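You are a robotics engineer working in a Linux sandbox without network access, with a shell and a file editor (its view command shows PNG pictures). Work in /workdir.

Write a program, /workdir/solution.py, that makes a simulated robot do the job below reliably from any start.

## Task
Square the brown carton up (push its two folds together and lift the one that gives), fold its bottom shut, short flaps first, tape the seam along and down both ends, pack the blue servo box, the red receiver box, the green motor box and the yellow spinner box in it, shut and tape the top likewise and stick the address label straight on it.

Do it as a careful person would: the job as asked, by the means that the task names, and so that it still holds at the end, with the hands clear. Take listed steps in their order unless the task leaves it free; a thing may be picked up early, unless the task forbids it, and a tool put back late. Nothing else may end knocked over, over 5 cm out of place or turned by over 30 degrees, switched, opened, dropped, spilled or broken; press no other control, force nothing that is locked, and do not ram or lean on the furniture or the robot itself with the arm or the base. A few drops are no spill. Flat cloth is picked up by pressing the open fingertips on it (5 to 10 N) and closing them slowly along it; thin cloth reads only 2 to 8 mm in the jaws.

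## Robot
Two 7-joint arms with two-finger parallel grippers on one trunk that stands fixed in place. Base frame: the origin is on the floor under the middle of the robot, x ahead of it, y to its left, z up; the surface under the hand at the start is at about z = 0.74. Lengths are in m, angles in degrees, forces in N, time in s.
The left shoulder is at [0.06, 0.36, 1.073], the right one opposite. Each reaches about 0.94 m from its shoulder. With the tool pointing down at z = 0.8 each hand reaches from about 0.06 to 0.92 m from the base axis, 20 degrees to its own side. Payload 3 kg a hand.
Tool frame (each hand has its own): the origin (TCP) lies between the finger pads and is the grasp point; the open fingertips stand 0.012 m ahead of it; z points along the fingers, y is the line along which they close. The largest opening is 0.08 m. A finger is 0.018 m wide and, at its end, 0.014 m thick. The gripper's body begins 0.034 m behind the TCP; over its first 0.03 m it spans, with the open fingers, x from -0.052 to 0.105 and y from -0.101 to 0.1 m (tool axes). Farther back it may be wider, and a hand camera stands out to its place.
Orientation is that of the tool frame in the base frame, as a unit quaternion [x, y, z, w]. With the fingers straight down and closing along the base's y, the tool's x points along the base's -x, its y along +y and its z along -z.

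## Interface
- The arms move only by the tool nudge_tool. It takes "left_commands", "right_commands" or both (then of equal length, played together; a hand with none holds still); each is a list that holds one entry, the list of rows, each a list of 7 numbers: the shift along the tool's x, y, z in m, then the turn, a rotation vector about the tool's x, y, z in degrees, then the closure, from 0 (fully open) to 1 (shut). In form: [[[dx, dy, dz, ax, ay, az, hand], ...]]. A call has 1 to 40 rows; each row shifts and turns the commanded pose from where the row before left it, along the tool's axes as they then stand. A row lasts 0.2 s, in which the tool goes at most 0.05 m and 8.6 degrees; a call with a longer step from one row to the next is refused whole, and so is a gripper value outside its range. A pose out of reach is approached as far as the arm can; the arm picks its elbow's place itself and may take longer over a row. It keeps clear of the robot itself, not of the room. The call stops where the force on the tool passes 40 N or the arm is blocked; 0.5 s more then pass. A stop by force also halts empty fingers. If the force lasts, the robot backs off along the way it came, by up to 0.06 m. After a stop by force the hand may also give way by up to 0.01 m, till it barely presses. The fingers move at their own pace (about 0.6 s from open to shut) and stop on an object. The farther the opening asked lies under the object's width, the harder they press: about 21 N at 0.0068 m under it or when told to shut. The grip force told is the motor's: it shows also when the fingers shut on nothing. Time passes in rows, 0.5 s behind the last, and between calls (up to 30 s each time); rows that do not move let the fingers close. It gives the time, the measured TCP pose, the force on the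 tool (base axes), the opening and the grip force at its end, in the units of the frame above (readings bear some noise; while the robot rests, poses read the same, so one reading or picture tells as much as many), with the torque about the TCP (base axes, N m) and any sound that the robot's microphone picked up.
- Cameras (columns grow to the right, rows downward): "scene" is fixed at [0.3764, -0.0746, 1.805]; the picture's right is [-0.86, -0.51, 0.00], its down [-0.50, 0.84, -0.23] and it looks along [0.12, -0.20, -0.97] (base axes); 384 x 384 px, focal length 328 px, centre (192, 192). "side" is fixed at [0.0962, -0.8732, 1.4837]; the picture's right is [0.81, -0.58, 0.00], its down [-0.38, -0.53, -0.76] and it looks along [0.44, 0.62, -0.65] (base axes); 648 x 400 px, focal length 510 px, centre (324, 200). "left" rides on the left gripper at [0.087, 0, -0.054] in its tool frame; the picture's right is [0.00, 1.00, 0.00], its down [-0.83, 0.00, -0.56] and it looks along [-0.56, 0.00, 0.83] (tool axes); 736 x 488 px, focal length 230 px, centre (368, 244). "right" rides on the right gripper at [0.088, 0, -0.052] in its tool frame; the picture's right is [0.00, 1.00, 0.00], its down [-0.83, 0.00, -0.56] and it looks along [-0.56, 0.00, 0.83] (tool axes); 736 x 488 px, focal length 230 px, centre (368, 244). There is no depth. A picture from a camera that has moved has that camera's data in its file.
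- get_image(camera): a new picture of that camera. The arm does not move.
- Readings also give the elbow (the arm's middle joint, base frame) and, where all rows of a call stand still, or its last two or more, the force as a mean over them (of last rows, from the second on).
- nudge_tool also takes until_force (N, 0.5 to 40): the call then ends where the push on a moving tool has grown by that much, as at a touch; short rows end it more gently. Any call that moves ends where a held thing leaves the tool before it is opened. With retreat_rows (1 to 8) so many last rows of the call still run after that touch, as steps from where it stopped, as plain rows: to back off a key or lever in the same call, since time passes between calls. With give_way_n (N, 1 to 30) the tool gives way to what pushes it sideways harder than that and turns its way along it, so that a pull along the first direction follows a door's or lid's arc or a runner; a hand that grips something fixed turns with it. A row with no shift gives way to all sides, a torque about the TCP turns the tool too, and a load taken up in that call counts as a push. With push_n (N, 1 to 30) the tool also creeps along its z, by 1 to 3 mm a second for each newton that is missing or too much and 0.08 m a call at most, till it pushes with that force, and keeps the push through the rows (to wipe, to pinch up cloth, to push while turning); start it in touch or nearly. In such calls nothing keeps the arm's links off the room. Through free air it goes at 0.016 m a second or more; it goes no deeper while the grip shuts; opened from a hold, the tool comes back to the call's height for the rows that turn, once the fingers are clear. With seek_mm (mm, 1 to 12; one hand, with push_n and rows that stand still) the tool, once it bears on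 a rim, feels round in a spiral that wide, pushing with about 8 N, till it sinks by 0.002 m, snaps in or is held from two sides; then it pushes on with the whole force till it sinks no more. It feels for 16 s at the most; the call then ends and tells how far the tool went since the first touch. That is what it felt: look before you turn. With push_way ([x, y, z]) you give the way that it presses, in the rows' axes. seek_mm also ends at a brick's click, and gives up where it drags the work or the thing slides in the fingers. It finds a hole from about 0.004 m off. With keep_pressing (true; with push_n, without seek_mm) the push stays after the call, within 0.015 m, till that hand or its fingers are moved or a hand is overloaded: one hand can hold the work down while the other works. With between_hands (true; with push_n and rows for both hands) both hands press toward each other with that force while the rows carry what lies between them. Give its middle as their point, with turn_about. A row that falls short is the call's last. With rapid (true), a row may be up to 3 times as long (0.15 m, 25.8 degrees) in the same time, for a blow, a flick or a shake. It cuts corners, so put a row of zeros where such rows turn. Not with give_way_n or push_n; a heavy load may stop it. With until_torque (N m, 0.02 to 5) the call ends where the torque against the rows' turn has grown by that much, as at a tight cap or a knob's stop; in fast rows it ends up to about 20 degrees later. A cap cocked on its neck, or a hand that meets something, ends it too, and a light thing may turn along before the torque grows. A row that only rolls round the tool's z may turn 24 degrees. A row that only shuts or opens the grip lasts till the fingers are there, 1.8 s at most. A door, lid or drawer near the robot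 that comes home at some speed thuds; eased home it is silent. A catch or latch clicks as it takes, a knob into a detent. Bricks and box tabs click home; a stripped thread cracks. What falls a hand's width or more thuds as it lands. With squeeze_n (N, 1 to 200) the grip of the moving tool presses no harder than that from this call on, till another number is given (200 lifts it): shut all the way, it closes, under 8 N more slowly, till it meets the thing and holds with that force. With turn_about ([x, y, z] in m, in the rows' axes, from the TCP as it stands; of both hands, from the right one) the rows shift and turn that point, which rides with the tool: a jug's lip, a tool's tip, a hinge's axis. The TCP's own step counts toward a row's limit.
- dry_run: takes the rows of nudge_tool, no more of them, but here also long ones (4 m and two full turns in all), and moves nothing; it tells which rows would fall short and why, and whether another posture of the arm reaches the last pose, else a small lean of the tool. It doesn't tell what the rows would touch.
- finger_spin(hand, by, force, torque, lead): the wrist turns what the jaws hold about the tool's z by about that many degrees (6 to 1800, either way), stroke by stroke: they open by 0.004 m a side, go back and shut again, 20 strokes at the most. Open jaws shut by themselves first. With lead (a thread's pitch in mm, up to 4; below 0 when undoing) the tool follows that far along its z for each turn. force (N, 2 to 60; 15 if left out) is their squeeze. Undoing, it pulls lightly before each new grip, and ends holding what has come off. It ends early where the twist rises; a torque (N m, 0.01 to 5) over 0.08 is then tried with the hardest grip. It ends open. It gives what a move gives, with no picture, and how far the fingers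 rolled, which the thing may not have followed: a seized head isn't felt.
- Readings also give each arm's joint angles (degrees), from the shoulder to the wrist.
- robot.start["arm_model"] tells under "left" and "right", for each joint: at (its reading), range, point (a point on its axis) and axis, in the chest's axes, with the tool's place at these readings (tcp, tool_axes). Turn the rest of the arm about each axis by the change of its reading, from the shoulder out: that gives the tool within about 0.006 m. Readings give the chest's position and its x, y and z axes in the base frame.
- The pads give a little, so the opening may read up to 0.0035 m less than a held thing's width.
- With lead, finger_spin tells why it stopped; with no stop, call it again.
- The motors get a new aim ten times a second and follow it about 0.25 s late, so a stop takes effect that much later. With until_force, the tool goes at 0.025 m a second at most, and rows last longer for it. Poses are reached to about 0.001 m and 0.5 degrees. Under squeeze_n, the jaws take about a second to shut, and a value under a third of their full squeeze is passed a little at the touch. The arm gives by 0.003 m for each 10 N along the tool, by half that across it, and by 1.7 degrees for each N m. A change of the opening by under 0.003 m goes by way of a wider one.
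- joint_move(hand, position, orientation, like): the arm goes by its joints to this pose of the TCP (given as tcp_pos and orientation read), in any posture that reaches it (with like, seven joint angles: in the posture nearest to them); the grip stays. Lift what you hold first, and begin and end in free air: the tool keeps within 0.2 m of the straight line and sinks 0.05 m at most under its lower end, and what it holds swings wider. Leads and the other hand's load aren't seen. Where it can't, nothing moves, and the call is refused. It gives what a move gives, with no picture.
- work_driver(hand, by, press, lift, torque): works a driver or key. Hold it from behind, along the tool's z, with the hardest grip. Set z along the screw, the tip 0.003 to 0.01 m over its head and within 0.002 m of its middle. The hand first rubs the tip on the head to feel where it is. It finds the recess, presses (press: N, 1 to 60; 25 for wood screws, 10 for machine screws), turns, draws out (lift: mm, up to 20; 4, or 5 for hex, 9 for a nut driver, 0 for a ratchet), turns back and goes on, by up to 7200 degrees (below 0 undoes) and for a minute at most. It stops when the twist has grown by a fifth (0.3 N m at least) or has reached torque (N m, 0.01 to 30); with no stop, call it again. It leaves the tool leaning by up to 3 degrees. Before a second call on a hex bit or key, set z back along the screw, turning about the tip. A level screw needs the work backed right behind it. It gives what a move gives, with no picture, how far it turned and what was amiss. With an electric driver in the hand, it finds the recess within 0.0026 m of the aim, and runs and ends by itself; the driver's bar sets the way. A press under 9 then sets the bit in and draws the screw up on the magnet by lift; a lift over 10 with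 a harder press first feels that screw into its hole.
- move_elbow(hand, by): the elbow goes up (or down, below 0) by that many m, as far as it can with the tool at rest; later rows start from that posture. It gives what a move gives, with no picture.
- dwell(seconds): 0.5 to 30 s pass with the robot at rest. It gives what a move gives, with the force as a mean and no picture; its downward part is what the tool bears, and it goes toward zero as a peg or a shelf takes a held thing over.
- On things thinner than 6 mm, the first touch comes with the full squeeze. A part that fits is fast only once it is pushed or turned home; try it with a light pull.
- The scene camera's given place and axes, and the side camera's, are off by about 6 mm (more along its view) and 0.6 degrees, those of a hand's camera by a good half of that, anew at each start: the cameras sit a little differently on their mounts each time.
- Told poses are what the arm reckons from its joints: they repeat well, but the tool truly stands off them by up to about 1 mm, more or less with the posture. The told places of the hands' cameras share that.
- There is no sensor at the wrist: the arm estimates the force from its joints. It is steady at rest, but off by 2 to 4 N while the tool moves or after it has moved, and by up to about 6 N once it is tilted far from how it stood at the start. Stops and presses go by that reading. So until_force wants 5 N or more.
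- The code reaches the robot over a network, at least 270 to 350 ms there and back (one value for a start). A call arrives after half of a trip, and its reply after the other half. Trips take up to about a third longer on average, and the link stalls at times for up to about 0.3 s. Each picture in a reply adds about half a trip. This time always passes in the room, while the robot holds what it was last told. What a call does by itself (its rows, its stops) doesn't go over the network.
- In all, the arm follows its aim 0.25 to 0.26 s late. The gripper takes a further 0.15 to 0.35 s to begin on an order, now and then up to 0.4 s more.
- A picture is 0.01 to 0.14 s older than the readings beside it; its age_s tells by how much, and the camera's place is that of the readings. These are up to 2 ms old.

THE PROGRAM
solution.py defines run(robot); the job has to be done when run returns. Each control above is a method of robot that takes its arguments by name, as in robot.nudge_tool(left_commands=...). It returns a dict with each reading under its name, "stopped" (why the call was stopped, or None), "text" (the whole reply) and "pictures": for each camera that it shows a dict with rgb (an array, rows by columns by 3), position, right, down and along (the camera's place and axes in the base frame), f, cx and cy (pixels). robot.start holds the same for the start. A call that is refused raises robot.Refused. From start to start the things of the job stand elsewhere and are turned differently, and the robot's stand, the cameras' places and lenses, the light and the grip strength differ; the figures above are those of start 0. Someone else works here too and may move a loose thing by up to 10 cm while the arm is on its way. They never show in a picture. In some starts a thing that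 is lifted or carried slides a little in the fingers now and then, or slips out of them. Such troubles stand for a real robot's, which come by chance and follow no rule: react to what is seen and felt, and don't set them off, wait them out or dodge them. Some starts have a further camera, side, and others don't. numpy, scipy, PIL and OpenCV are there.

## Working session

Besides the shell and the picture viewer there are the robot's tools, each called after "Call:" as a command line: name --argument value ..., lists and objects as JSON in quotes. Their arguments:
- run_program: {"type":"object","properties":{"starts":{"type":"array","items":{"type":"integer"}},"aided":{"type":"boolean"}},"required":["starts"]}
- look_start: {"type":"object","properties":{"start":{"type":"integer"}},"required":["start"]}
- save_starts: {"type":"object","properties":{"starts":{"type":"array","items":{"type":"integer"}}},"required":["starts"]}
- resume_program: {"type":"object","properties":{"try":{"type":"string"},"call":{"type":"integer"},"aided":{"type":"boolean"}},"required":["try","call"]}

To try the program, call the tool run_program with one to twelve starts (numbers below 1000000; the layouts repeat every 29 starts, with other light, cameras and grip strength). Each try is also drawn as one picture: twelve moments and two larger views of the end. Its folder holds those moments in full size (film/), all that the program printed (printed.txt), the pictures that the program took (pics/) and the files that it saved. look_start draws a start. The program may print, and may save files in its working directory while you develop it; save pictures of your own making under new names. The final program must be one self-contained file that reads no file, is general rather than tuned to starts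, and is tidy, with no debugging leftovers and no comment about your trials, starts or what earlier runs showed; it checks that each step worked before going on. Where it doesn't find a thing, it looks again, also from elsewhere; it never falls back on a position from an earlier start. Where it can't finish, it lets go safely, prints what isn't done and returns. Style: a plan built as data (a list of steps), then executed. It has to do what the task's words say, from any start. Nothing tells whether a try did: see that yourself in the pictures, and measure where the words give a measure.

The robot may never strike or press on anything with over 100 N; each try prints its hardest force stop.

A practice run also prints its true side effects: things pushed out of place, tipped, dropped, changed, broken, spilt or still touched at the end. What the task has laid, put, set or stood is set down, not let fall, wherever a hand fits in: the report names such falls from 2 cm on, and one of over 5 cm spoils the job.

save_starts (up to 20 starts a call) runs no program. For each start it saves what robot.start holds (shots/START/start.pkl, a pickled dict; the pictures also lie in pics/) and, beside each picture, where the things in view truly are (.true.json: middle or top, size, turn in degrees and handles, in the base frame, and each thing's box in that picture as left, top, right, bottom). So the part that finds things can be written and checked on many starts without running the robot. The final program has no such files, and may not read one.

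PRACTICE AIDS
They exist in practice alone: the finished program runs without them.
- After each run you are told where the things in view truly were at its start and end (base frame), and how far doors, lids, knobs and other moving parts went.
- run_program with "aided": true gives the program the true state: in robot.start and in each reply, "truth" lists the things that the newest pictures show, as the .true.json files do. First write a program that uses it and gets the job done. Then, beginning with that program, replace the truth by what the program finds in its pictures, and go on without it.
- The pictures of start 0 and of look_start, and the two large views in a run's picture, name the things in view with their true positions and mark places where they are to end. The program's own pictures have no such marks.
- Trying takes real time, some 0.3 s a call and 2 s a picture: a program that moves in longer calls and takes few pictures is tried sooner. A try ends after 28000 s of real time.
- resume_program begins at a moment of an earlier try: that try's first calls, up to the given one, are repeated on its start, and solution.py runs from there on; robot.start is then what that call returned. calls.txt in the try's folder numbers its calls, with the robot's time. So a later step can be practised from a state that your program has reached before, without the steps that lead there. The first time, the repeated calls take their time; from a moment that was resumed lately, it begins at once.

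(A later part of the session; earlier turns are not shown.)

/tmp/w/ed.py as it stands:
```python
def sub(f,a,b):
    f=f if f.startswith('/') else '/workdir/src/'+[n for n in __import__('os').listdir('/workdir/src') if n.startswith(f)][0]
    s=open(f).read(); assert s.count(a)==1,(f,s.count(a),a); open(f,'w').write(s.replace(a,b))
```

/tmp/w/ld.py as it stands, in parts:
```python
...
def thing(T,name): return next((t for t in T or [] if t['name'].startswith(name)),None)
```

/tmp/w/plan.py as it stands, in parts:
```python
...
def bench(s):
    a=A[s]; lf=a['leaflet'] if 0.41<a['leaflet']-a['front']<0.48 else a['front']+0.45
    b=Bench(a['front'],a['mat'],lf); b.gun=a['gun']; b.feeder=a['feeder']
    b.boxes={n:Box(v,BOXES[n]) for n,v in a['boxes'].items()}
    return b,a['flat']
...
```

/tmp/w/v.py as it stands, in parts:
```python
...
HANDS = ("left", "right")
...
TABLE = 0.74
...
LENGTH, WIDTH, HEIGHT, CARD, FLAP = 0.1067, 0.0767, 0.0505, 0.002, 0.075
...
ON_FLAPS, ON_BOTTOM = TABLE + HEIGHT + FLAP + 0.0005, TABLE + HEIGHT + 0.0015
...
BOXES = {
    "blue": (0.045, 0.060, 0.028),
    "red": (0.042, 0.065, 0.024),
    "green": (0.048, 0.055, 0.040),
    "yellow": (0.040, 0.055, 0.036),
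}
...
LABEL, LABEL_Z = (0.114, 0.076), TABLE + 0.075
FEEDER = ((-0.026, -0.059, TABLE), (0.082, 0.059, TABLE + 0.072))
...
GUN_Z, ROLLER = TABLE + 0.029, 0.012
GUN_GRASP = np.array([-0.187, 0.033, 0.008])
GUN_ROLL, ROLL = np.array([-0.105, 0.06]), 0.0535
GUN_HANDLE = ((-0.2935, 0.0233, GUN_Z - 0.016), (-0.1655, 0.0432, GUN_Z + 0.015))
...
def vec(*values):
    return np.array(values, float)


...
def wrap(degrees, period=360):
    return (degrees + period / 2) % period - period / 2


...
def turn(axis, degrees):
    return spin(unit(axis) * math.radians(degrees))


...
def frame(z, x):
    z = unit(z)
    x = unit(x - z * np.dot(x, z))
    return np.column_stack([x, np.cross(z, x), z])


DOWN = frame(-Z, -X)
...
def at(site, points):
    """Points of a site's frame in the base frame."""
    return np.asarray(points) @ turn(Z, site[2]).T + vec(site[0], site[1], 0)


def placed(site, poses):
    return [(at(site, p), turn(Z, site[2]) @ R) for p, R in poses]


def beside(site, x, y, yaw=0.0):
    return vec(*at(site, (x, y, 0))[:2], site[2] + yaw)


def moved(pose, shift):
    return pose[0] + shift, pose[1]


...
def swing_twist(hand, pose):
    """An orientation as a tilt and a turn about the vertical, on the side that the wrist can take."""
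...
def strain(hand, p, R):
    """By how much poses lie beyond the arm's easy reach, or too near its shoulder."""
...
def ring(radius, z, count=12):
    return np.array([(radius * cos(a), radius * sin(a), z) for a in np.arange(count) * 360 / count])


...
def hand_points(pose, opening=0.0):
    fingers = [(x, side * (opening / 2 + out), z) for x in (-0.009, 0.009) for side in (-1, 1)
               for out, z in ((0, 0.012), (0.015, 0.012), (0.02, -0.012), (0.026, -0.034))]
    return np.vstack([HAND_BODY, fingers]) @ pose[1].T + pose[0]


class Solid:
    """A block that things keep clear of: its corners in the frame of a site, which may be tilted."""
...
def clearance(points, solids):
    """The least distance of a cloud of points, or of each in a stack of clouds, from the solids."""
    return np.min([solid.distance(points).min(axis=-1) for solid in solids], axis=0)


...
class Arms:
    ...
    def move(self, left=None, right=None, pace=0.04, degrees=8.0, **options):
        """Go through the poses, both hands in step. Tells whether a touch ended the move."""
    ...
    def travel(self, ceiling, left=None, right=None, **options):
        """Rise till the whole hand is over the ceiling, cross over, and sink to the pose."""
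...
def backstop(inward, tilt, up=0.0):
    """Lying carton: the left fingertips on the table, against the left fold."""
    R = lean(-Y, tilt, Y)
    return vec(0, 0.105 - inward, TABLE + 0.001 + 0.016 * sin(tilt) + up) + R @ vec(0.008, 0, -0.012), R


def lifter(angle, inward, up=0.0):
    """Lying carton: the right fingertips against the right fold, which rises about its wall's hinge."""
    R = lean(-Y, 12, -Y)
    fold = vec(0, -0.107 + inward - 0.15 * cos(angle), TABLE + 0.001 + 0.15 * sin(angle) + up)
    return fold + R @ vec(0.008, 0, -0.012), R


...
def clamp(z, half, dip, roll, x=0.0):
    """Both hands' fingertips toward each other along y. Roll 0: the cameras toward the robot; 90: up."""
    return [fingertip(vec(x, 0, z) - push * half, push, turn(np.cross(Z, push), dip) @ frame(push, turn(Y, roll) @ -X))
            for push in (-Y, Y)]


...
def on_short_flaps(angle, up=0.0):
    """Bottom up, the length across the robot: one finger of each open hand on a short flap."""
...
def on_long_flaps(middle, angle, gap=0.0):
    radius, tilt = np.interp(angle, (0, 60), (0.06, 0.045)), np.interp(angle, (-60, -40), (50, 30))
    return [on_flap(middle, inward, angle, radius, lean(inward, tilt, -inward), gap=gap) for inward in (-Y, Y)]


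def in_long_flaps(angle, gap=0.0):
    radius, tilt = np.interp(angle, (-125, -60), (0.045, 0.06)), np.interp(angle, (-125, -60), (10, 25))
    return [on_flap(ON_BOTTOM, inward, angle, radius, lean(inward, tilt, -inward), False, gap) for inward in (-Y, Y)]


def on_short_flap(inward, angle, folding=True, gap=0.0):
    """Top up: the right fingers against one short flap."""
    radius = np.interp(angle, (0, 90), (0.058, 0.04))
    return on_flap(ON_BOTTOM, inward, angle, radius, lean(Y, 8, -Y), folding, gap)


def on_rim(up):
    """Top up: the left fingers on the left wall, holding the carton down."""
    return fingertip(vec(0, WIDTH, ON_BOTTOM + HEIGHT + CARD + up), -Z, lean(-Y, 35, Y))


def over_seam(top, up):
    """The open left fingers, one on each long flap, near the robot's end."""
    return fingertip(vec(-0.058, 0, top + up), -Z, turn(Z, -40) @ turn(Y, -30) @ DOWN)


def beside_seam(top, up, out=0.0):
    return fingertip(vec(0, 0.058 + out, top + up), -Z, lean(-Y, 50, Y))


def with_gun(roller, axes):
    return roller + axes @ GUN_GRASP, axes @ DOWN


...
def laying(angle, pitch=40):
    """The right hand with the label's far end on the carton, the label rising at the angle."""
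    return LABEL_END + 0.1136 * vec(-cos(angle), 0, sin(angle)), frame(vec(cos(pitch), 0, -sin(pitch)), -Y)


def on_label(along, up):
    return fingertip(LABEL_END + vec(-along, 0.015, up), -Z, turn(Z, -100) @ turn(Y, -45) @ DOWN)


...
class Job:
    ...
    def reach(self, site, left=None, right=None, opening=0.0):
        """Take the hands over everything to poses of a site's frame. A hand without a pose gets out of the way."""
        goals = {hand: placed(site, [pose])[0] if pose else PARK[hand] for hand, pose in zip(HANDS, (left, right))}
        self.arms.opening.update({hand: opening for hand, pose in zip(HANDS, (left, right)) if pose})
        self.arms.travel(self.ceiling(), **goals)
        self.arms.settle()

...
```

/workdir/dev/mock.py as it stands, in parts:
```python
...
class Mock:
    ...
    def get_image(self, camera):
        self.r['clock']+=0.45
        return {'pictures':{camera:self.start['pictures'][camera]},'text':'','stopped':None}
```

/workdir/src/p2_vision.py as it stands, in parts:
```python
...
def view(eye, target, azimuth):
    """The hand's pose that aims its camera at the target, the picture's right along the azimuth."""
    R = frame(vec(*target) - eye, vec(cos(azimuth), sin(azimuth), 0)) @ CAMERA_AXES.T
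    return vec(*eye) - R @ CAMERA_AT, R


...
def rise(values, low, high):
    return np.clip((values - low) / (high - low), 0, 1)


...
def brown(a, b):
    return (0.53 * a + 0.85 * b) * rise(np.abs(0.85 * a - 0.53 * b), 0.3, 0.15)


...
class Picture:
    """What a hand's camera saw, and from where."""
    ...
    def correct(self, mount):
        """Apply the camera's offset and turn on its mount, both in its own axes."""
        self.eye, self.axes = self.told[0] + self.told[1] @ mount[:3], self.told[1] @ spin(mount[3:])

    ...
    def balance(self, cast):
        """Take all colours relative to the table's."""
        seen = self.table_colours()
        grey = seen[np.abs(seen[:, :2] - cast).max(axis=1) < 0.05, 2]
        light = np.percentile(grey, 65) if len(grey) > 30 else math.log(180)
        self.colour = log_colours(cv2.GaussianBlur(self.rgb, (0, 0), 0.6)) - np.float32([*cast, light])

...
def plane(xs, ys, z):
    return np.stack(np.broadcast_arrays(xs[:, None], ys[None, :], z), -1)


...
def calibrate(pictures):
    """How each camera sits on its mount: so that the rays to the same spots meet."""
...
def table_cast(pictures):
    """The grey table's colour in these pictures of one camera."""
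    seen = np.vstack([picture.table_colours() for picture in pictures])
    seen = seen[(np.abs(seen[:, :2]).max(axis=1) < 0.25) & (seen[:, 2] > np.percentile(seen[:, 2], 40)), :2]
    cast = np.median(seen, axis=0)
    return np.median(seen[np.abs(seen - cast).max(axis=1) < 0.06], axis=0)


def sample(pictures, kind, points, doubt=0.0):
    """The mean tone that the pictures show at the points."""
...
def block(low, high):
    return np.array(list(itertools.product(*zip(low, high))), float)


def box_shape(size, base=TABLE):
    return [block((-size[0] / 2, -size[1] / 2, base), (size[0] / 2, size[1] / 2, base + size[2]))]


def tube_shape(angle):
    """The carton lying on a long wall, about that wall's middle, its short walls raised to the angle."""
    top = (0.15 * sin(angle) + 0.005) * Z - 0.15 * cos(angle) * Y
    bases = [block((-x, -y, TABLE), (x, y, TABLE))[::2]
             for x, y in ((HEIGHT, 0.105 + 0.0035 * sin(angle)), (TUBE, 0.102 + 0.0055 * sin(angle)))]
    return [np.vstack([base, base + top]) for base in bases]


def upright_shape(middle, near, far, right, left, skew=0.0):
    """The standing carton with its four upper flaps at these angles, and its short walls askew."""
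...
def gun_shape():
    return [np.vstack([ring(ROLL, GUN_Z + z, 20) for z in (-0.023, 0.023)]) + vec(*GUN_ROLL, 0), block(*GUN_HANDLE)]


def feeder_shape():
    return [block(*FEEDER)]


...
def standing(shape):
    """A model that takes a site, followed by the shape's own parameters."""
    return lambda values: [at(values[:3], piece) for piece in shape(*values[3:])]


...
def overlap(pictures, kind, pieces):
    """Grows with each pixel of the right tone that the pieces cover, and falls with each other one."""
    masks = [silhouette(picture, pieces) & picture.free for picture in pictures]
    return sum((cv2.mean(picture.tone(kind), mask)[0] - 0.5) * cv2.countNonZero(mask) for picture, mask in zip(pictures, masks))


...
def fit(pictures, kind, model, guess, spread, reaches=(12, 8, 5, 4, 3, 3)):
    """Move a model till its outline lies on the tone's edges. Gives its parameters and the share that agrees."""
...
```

```bash
cd /tmp/w; cp -r /workdir/src /tmp/w/src_056; cat > e.py <<'EOF'
from ed import sub
# ---- p1
sub('p1','''import itertools
import math
''','''import itertools
import math
from collections import namedtuple
''')
sub('p1','''    """A block that things keep clear of: its corners in the frame of a site, which may be tilted."""

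    def __init__(self, site, low, high, tilt=0.0):
        self.origin, self.axes = vec(site[0], site[1], TABLE), turn(Z, site[2]) @ turn(Y, tilt)
        self.middle, self.half = (vec(*high) + low) / 2 - Z * TABLE, (vec(*high) - low) / 2

    def distance(self, points):
        over = np.abs((points - self.origin) @ self.axes - self.middle) - self.half
''','''    """A block that things keep clear of."""

    def __init__(self, corners):
        edges = corners[[4, 2, 1]] - corners[0]
        self.middle, self.half = corners.mean(axis=0), np.linalg.norm(edges, axis=1) / 2
        self.axes = edges.T / (2 * self.half)

    def distance(self, points):
        over = np.abs((points - self.middle) @ self.axes) - self.half
''')
sub('p1','''def lattice(low''','''def block(low, high):
    return np.array(list(itertools.product(*zip(low, high))), float)


def lattice(low''')
sub('p2','''def block(low, high):
    return np.array(list(itertools.product(*zip(low, high))), float)


''','')
sub('p1','''def ramp(start''','''def backed(pose, distance):
    return moved(pose, -distance * pose[1][:, 2])


def allow_for(slide, pose):
    """The pose that brings a held thing to the same place after it has slid in the fingers."""
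    R = pose[1] @ slide[1].T
    return pose[0] - R @ slide[0], R


def ramp(start''')
sub('p1','''def wrist_middle(hand, pose):''','''def wrist_turn(hand, pose):
    return abs(swing_twist(hand, pose)[1] - wrist_middle(hand, pose))


def wrist_middle(hand, pose):''')
sub('p1','''    def shift(self, hand''','''    def go(self, hand, *poses, **options):
        return self.move(**{hand: poses}, **options)

    def shift(self, hand''')
sub('p1','''return self.move(**{hand: [moved(self.aim[hand], s) for s in shifts]}, **options)''','''return self.go(hand, *(moved(self.aim[hand], s) for s in shifts), **options)''')
sub('p1','''self.move(**{hand: [self.aim[hand]]})''','''self.go(hand, self.aim[hand])''')
sub('p1','''self.move(**{hand: way + [goal]}, **options)''','''self.go(hand, *way, goal, **options)''')
# ---- p2
sub('p2','''"tape": lambda a, b, light: rise(brown(a, b), 0.42, 0.62),''','''"brown": lambda a, b, light: 0.53 * a + 0.85 * b,''')
sub('p2','''def gun_shape():
    return [np.vstack([ring(ROLL, GUN_Z + z, 20) for z in (-0.023, 0.023)]) + vec(*GUN_ROLL, 0), block(*GUN_HANDLE)]
''','''def gun_shape(side=1):
    roll = np.vstack([ring(ROLL, GUN_Z + z, 20) for z in (-0.023, 0.023)]) + vec(*GUN_ROLL, 0)
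    return [piece * (1, side, 1) for piece in (roll, block(*GUN_HANDLE))]
''')
sub('p2','''def box_shape(size, base=TABLE):
    return [block((-size[0] / 2, -size[1] / 2, base), (size[0] / 2, size[1] / 2, base + size[2]))]
''','''def box_shape(size, base):
    return [block((-size[0] / 2, -size[1] / 2, base), (size[0] / 2, size[1] / 2, base + size[2]))]
''')
sub('p3','''def taping(x, z, pitch):''','''def by_gun_end(side, angle, up=0.0):
    """The right hand on the end of the gun's handle, which has risen by the angle about the gun's nose."""
    end = turn(Y, angle) @ vec(-0.285, side * GUN_GRASP[1], 0.033)
    return end + vec(ROLLER, 0, TABLE + up), turn(Z, 90 + 90 * side) @ DOWN


def taping(x, z, pitch):''')
EOF
python3 e.py
cat > /workdir/src/p4_bench.py <<'EOF'


# ---------------------------------------------------------------- the things

class Carton:
    """Where the carton is and how it stands: lying (middle None) with its wall's angle, or upright with its flaps'."""

    def __init__(self, site, middle, angles, skew=0.0):
        self.site, self.middle, self.angles, self.skew = vec(*site), middle, vec(*angles), skew

    def top(self):
        """The height of the shut flaps."""
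        return self.middle + HEIGHT + CARD

    def shape(self, *angles):
        return tube_shape(angles[0]) if self.middle is None else upright_shape(self.middle, *angles)

    def pieces(self):
        return [at(self.site, piece) for piece in self.shape(*self.angles, self.skew)]

    def solids(self):
        if self.middle is None:
            corners = np.vstack(self.shape(*self.angles))
            return [Solid(at(self.site, block(corners.min(axis=0), corners.max(axis=0))))]
        return [Solid(piece) for piece in self.pieces()]

    def fitted(self, pictures, values, leeway, **options):
        """The carton fitted to the pictures from these values on, and the share of its outline that agrees."""
        spread = SITE_SPREAD + (leeway,) * len(self.angles) + (2,)
        values, support = fit(pictures, "card", standing(self.shape), values, spread, **options)
        return Carton(values[:3], self.middle, values[3:-1], values[-1]), support

    def values(self):
        return vec(*self.site, *self.angles, self.skew)

    def refit(self, pictures):
        """The carton as the pictures show it near its site, with any angles."""
        choices = np.arange(2, 120, 8) if self.middle is None else np.arange(-110, 91, 10)
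        model, values = standing(self.shape), self.fitted(pictures, self.values(), 5)[0].values()
        for index in range(3, len(values) - 1):
            trials = [np.where(np.arange(len(values)) == index, angle, values) for angle in (values[index], *choices)]
            values = max(trials, key=lambda trial: overlap(pictures, "card", model(trial)) - 2 * abs(trial - values).sum())
        return self.fitted(pictures, values, 10)

    def seek(self, pictures, reach=0.14):
        """The same, if it may have been moved."""
        found, (x, y, yaw) = self.refit(pictures), self.site
        others = [(2,), (30,), (60,), (88,)] if self.middle is None else [found[0].angles]
        for angles in [self.angles] + others:
            if found[1] < 0.55:
                region = x - reach, x + reach, y - reach, y + reach
                site = search(pictures, "card", self.shape(*angles), yaw + np.arange(-84, 85, 6), region)[0]
                found = max(found, Carton(site, self.middle, angles).refit(pictures), key=lambda entry: entry[1])
        return found


Grasp = namedtuple("Grasp", "shortfall hand quarter tilt askew")


class Box:
    """A box, with its size as it stands and the height that it stands on."""

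    def __init__(self, site, size, base=TABLE):
        self.site, self.size, self.base = vec(*site), size, base

    def corners(self):
        return at(self.site, box_shape(self.size, self.base)[0])

    def solids(self):
        return [Solid(self.corners())]

    def pose(self, grasp, askew=0):
        R = turn(Z, self.site[2] + 90 * grasp.quarter + askew) @ DOWN @ turn(Y, grasp.tilt)
        return vec(*self.site[:2], self.base + self.size[2] - 0.001), R

    def width(self, grasp):
        return self.size[1 - grasp.quarter % 2]

    def opening(self, grasp):
        return min(self.width(grasp) + 0.022, 0.08)


class Gun:
    """The tape gun, lying on its proper side (1) or on the other one (-1)."""

    def __init__(self, site, side=1):
        self.site, self.side = vec(*site), side

    def pieces(self):
        return [at(self.site, piece) for piece in gun_shape(self.side)]

    def blocks(self):
        (x, y), top = GUN_ROLL, GUN_Z + 0.029
        parts = [((x - a, y - b, TABLE), (x + a, y + b, top)) for a, b in ((0.055, 0.03), (0.03, 0.055))]
        parts += [((-0.07, -0.013, TABLE), (0.013, 0.03, top)), GUN_HANDLE]
        return [at(self.site, block(*part) * (1, self.side, 1)) for part in parts]

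    def solids(self):
        return [Solid(corners) for corners in self.blocks()]


class Feeder:
    def __init__(self, site):
        self.site = vec(*site)

    def solids(self):
        label = block((-LABEL[0] / 2, -0.046, LABEL_Z - 0.006), (LABEL[0] / 2, 0.046, LABEL_Z + 0.002))
        return [Solid(at(self.site, corners)) for corners in (block(*FEEDER), label)]


# ---------------------------------------------------------------- where to work

ELBOW_ROOM = 0.012
SQUARING_SHIFT = 0.036
PACKING_TILTS, ANY_TILTS = (22, 12, 30), (10, 0, 22, -12, 34, 46)


def filled(pieces):
    """Points all over the pieces."""
    return np.vstack([a + (b - a) * np.linspace(0, 1, 2 + int(np.linalg.norm(b - a) / 0.025))[:, None]
                      for piece in pieces for a, b in itertools.combinations(piece, 2)])


def thinned(points, pitch=0.012):
    return points[np.unique(np.round(points / pitch), axis=0, return_index=True)[1]]


def lack(needed, had):
    return np.maximum(needed - had, 0)


class Stage:
    """The room that the hands and the carton need at one place of work, in the carton's frame."""

    def __init__(self, wish, footing, pieces, pairs=(), left=(), right=()):
        self.wish, self.footing = vec(*wish), footing
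        self.poses = {"left": [*left, *(pair[0] for pair in pairs)], "right": [*right, *(pair[1] for pair in pairs)]}
        points = np.vstack([filled(pieces)] + [hand_points(pose) for hand in HANDS for pose in self.poses[hand]])
        self.points = thinned(points[(points[:, 2] < TABLE + 0.11) | (points[:, 0] > 0.16)])

    def costs(self, bench, sites):
        """How unfit each of these sites, all of one yaw, is for the work."""
        shifts, yaw = (sites * (1, 1, 0))[:, None], (0, 0, sites[0, 2])
        points = at(yaw, self.points) + shifts
        room = clearance(points, bench.fixtures())
        cost = 3 * lack(0.02, room) + 12 * lack(0.006, room) + 4 * lack(bench.front + self.footing, sites[:, 0])
        for hand in HANDS:
            p, R = map(np.array, zip(*placed(yaw, self.poses[hand])))
            cost += 8 * lack(strain(hand, p + shifts, R).max(axis=1), 0)
        for box in bench.boxes.values():
            cost += 0.012 * (clearance(points, box.solids()) < ELBOW_ROOM)
        return cost + np.linalg.norm((sites - self.wish) * (0.5, 1, 0.002), axis=1)

    def cost(self, bench, site):
        return self.costs(bench, vec(*site)[None])[0]

    def best_site(self, bench, extra=lambda sites: 0):
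        grids = [self.wish + plane(ramp(-0.09, 0.09, 0.01), ramp(-0.09, 0.06, 0.01), yaw).reshape(-1, 3) for yaw in (-10, -5, 0, 5, 10)]
        return np.vstack(grids)[np.argmin(np.concatenate([self.costs(bench, sites) + extra(sites) for sites in grids]))]


def tape_poses(top):
    return [taping(LENGTH + 0.022, top - 0.055, 112), taping(LENGTH, top, 110), taping(-LENGTH - 0.01, top, 20),
            taping(-LENGTH - 0.01, top - 0.055, 20), taping(-LENGTH - 0.05, top - 0.055, 55)]


def stages():
    """The places where the carton is opened, where its bottom is shut, where it is packed, and labelled."""
    high, low, squared = ON_FLAPS + HEIGHT + CARD, ON_BOTTOM + HEIGHT + CARD, (0, -SQUARING_SHIFT - 0.005, 0)
    return {
        "lying": Stage((0.53, -0.3, 0), 0.09, tube_shape(2) + [at(squared, piece) for piece in tube_shape(90) + tube_shape(135)],
                       [(backstop(-0.012, 8), lifter(0, -0.012)), (backstop(0, 28), lifter(90, 0))]
                       + [placed(squared, clamp(TABLE + 0.108, LENGTH + out, 35, 0)) for out in (0, 0.03)]),
        "bottom up": Stage((0.565, -0.31, 0), 0.115, [np.vstack([ring(0.135, z) for z in (TABLE, high)])],
                           [clamp(ON_FLAPS, LENGTH + 0.03, 15, 90), placed((0, 0, 90), on_short_flaps(-25)),
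                            on_long_flaps(ON_FLAPS, -25), clamp(ON_FLAPS - 0.015, WIDTH + 0.02, 35, -90),
                            clamp(ON_FLAPS - 0.015, WIDTH, 35, -90)],
                           [over_seam(high, 0), beside_seam(high, 0)], tape_poses(high)),
        "top up": Stage((0.545, -0.315, 0), 0.105, upright_shape(ON_BOTTOM, -60, -25, -125, -125),
                        [clamp(ON_BOTTOM + 0.015, WIDTH + out, 28, 90) for out in (0, 0.03)]
                        + [in_long_flaps(-125), on_long_flaps(ON_BOTTOM, -78)],
                        [on_rim(0), over_seam(low, 0), beside_seam(low, 0)], tape_poses(low) + [on_short_flap(X, -30)]),
        "label": Stage((0.56, -0.31, 0), 0.08, upright_shape(ON_BOTTOM, 90, 90, 90, 90), [],
                       [on_label(0.015, 0), on_label(0.1, 0)], [laying(angle) for angle in (51, 13)]),
    }


class Bench:
    """What is known of the table and the things on it."""

    def __init__(self, front, mat, leaflet):
        self.front, self.mat, self.leaflet = front, mat, leaflet
        self.feeder = self.gun = None
        self.boxes = {}

    def area(self):
        return self.front, self.front + 0.52, self.mat - 0.85, self.mat - 0.015

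    def fixtures(self, gun=True):
        leaflet = Solid(block((0, -0.8, 0), (0.1, -0.2, 0.3)) @ turn(Y, 30).T + vec(self.leaflet, 0, TABLE))
        kit = Solid(block((0, self.mat - 1.2, TABLE), (1.2, self.mat - 0.88, TABLE + 0.075)))
        return [leaflet, kit] + self.feeder.solids() + (self.gun.solids() if gun else [])

    def solids(self, but=None):
        """Everything on the table except the carton and the named thing."""
        return self.fixtures(but != "gun") + [box.solids()[0] for name, box in self.boxes.items() if name != but]

    def shortfall(self, hand, pose, opening, solids):
        """What a hand lacks in room and reach to come to a pose on a box, and a lesser cost for comfort."""
        cloths = Solid(block((0, self.mat + 0.025, TABLE), (1.2, 0.6, TABLE + 0.085)))
        way = pose, backed(pose, 0.03), backed(pose, 0.075), moved(backed(pose, 0.075), Z * 0.05)
        points, twist = np.vstack([hand_points(station, opening) for station in way]), wrist_turn(hand, pose)
        room, from_cloths = min(clearance(points, solids), points[:, 2].min() - TABLE), clearance(points, [cloths])
        return (lack(0.005, room) + lack(strain(hand, *pose), 0.012) + 0.002 * lack(twist, 150) + 0.1 * lack(-0.01, from_cloths),
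                0.1 * lack(0.015, min(room, from_cloths)) + 3e-6 * twist)

    def best_grasp(self, box, solids, tilts=ANY_TILTS, hands=HANDS):
        """The grasp with most room and easiest reach."""
        ranked = []
        for choice in itertools.product(hands, range(4), tilts, (0, -12, 12)):
            grasp = Grasp(0, *choice)
            shortfall, cost = self.shortfall(grasp.hand, box.pose(grasp, grasp.askew), box.opening(grasp), solids)
            cost += 2e-5 * (abs(grasp.tilt - tilts[0]) + 4 * abs(grasp.askew)) + 0.02 * box.width(grasp) + 5e-4 * (grasp.hand == "left")
            ranked.append((shortfall + cost, grasp._replace(shortfall=shortfall)))
        return min(ranked)[1]

    def packing_grasp(self, box, solids):
        return self.best_grasp(box, solids, PACKING_TILTS, ["right"])

    def slide(self, start, goal):
        """The sites through which the flat carton is best drawn from one site to another."""
        points, fixtures = thinned(filled(tube_shape(2))), self.fixtures()
        first, last = beside(start, 0, -0.075), beside(goal, 0, -0.075)
        ways = [np.vstack([np.linspace(first, first + (last - first) * shares + vec(*detour, 0), 7),
                           np.linspace(first + (last - first) * shares + vec(*detour, 0), last, 7)[1:]])
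                for shares in ((0.5, 0.5, 0.5), (0.7, 0.7, 0.1), (0.1, 0.1, 0.9), (1, 0, 0.5), (0, 1, 0.5))
                for detour in ((0, 0), (-0.025, 0), (0, 0.02), (0, -0.02))]

        def cost(way):
            room = clearance(np.array([at(beside(site, 0, 0.075), points) for site in way]), fixtures)
            return np.sum(lack(0.015, room)) + 0.05 * np.linalg.norm(np.diff(way[:, :2], axis=0), axis=1).sum()

        return [beside(site, 0, 0.075) for site in min(ways, key=cost)]

    def spot_for(self, name, grasp, busy, carton):
        """The box put down anew, out of the busy points, where it can be taken from beside the carton's solids."""
        box, solids = self.boxes[name], self.solids(name)
        grid = plane(ramp(self.front + 0.045, 0.84, 0.015), ramp(self.mat - 0.78, self.mat - 0.04, 0.015), TABLE + 0.02).reshape(-1, 3)
        room = np.minimum(clearance(grid[:, None], solids), cKDTree(busy[:, :2]).query(grid[:, :2])[0])
        costs = (6 * lack(0.06, room) + 0.3 * np.linalg.norm(grid[:, :2] - box.site[:2], axis=1)
                 + 6 * lack(strain(grasp.hand, grid, DOWN), 0.03))
        ranked = []
        for index, heading in itertools.product(np.argsort(costs)[:90], (0, 90, 180, -90)):
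            there = Box((*grid[index, :2], heading - 90 * grasp.quarter), box.size)
            shortfall = (self.shortfall(grasp.hand, there.pose(grasp), box.opening(grasp), solids)[0]
                         + lack(0.014, clearance(busy, there.solids())) + lack(0.012, clearance(filled([there.corners()]), solids)))
            ranked.append((costs[index] + 30 * shortfall + 1e-4 * abs(wrap(there.site[2] - box.site[2])), there))
        ranked = sorted(ranked, key=lambda entry: entry[0])[:30]
        return min(ranked, key=lambda entry: entry[0] + 20 * self.packing_grasp(entry[1], solids + carton).shortfall)[1]

    def spot_for_gun(self, carton):
        """Where the gun can be laid down from hanging by its handle's end."""
        solids, points = self.solids("gun") + carton, thinned(filled(Gun((0, 0, 0)).blocks()))

        def cost(site):
            poses = placed(site, [by_gun_end(1, angle, 0.01) for angle in (0, 45, 90)] + [with_gun(Z * GUN_Z, np.eye(3))])
            room = clearance(np.vstack([at(site, points)] + [hand_points(pose, 0.056) for pose in poses]), solids)
            return (lack(0.03, room) + 3 * lack(0.008, room) + lack(self.front + 0.06, at(site, (*GUN_ROLL, 0))[0])
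                    + sum(lack(strain("right", *pose), -0.01) + 0.002 * lack(wrist_turn("right", pose), 140) for pose in poses))

        return min(itertools.product(ramp(self.front + 0.1, 0.72, 0.025), ramp(self.mat - 0.8, self.mat - 0.5, 0.025),
                                     (-30, -45, -60, 45, 60, 80)), key=cost)
EOF
cat > /workdir/src/p5_eyes.py <<'EOF'


# ---------------------------------------------------------------- finding things

SURVEY = [
    (view((0.45, 0.02, 1.15), (0.72, -0.06, TABLE), 80), view((0.44, -0.5, 1.15), (0.66, -0.5, TABLE), 90)),
    (view((0.42, 0.08, 1.02), (0.78, -0.2, TABLE), 52), view((0.44, -0.62, 1.02), (0.82, -0.42, TABLE), 118)),
    (view((0.58, 0.06, 1.08), (0.64, 0.01, TABLE), 55), view((0.6, -0.6, 1.08), (0.65, -0.57, TABLE), 125)),
    (view((0.66, 0.13, 1.12), (0.66, -0.17, TABLE), 0), view((0.58, -0.66, 1.12), (0.58, -0.38, TABLE), 180)),
]
SITE_SPREAD = (0.02, 0.02, 20)


class Eyes:
    """The cameras on the hands."""

    def __init__(self, robot, arms):
        self.robot, self.arms = robot, arms
        self.mounts, self.casts = {hand: np.zeros(6) for hand in HANDS}, {}

    def look(self, *hands):
        pictures = [Picture(hand, self.robot.get_image(camera=hand)["pictures"][hand], self.arms.width(hand), self.mounts[hand])
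                    for hand in hands]
        for picture in pictures if self.casts else ():
            picture.balance(self.casts[picture.hand])
        return pictures

    def survey(self, ceiling):
        """Pictures of the whole table. The first survey also calibrates the cameras."""
        pictures = []
        self.arms.opening.update(left=0.08, right=0.08)
        for pair in SURVEY:
            self.arms.travel(ceiling, *pair)
            pictures += self.look(*HANDS)
        if not self.casts:
            self.mounts = calibrate(pictures)
            for picture in pictures:
                picture.correct(self.mounts[picture.hand])
            self.casts = {hand: table_cast([p for p in pictures if p.hand == hand]) for hand in HANDS}
            for picture in pictures:
                picture.balance(self.casts[picture.hand])
        return pictures

    def slide_of(self, pictures, kind, corners, spread=(0.01, 0.005, 5)):
        """How far a held thing, given by its corners in the tool's frame, has slid: (shift, turn), and the support."""
        p, R = self.arms.pose(pictures[0].hand)

        def model(values):
            x, z, pitch, y, yaw = values
            return [p + (corners @ (turn(Y, pitch) @ turn(Z, yaw)).T + vec(x, y, z)) @ R.T]

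        (x, z, pitch, _, _), support = fit(pictures, kind, model, np.zeros(5), spread + (0.001, 1), (24, 16, 12, 8, 5, 3, 3))
        return (vec(x, 0, z), turn(Y, pitch)), support


def likeliest(candidates, enough=1.0):
    """Of (thing, support) pairs the best supported one, or the first that has enough."""
    best = None, -1.0
    for candidate in candidates:
        best = max(best, candidate, key=lambda entry: entry[1])
        if best[1] >= enough:
            break
    return best


def find(pictures, kind, pieces, yaws, region, turns=(0,), count=1, **options):
    """Fits of a rigid shape, each as (site, support)."""
    return [fit(pictures, kind, standing(lambda: pieces), site + Z * extra, SITE_SPREAD, **options)
            for site in search(pictures, kind, pieces, yaws, region, count) for extra in turns]


def find_gun(pictures, bench):
    pictures = [picture for picture in pictures if picture.eye[1] < -0.3]
    region = bench.front + 0.05, bench.front + 0.65, -1.0, -0.35
    return likeliest(((Gun(site, side), support) for side in (1, -1)
                      for site, support in find(pictures, "gun", gun_shape(side), np.arange(-180, 180, 6), region, count=2)), 0.6)


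def find_feeder(pictures, bench):
    """The feeder, at the site of its label."""
    region, fits = (bench.front + 0.1, bench.front + 0.6, -0.35, bench.mat), []
    for site, support in find(pictures, "dark", feeder_shape(), np.arange(-45, 46, 6), region, (-30, 0, 30), 3):
        site, more = fit(pictures, "paper", standing(label_shape), site, (0.004, 0.004, 2), (4, 3, 3))
        fits.append((Feeder(site), (support + more) / 2))
    return likeliest(fits)


def find_flat(pictures, bench):
    site, support = find(pictures, "card", tube_shape(2), np.arange(-90, 90, 6), bench.area())[0]
    return Carton(site, None, [2]), support


def find_box(pictures, name, region, bases):
    """A box that stands on any of its faces, at one of these heights."""
    def fits(size, base):
        site, support = likeliest(find(pictures, name, box_shape(size, base), np.arange(0, 180, 15), region,
                                       range(0, 180, 30), 3, reaches=(6, 4, 3, 3)))
        return Box(site, size, base), support - 0.05 * (size != BOXES[name])

    a, b, c = BOXES[name]
    return likeliest((fits(size, base) for base in bases for size in ((a, b, c), (c, b, a), (a, c, b))), 0.65)


def tape_cover(pictures, carton):
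    """The taped share of the seam, and of the upper part of the near and the far wall."""
    end, top = LENGTH + CARD, carton.top()

    def share(views, line):
        points = at(carton.site, line + vec(-0.055, -0.008, 0.008, 0.055)[:, None, None] * Y)
        browns = [sample([picture], "brown", points) for picture in views]
        return np.mean(np.max([np.min(b[1:3], axis=0) - np.mean(b[::3], axis=0) for b in browns], axis=0) > 0.13)

    walls = [share([p for p in pictures if side * (p.eye[0] - carton.site[0]) > end],
                   np.linspace((side * end, 0, top - 0.01), (side * end, 0, top - 0.035), 10)) for side in (-1, 1)]
    return [share(pictures, np.linspace((0.008 - end, 0, top), (end - 0.008, 0, top), 50)), *walls]
EOF
cat plan.py | head -30
```

```text
from ld import *
A=pickle.load(open('all29.pkl','rb'))
def bench(s):
    a=A[s]; lf=a['leaflet'] if 0.41<a['leaflet']-a['front']<0.48 else a['front']+0.45
    b=Bench(a['front'],a['mat'],lf); b.gun=a['gun']; b.feeder=a['feeder']
    b.boxes={n:Box(v,BOXES[n]) for n,v in a['boxes'].items()}
    return b,a['flat']
if __name__=='__main__':
    t=time.time(); S=stages(); print(time.time()-t,{k:len(v.points) for k,v in S.items()})
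    f=lambda v:f'{v[0]:.3f},{v[1]:.3f},{v[2]:3.0f}'
    for s in range(29):
        b,flat=bench(s); t=time.time(); o=f'{s:2d} fr{b.front:.2f} lf{b.leaflet:.2f} flat {f(flat)} '
        for k,st in S.items():
            site=st.best_site(b); pts=at(site,st.points)
            room=clearance(pts,b.fixtures()); sr=max(strain(h,*p) for h in HANDS for p in placed(site,st.poses[h]))
            inway=''.join(n[0] for n,x in b.boxes.items() if clearance(pts,[x.solid()])<0.012)
            o+=f'| {f(site)} r{room*1000:3.0f} s{sr*1000:3.0f} {inway:3s}'
        print(o,f'{time.time()-t:.1f}s')
```

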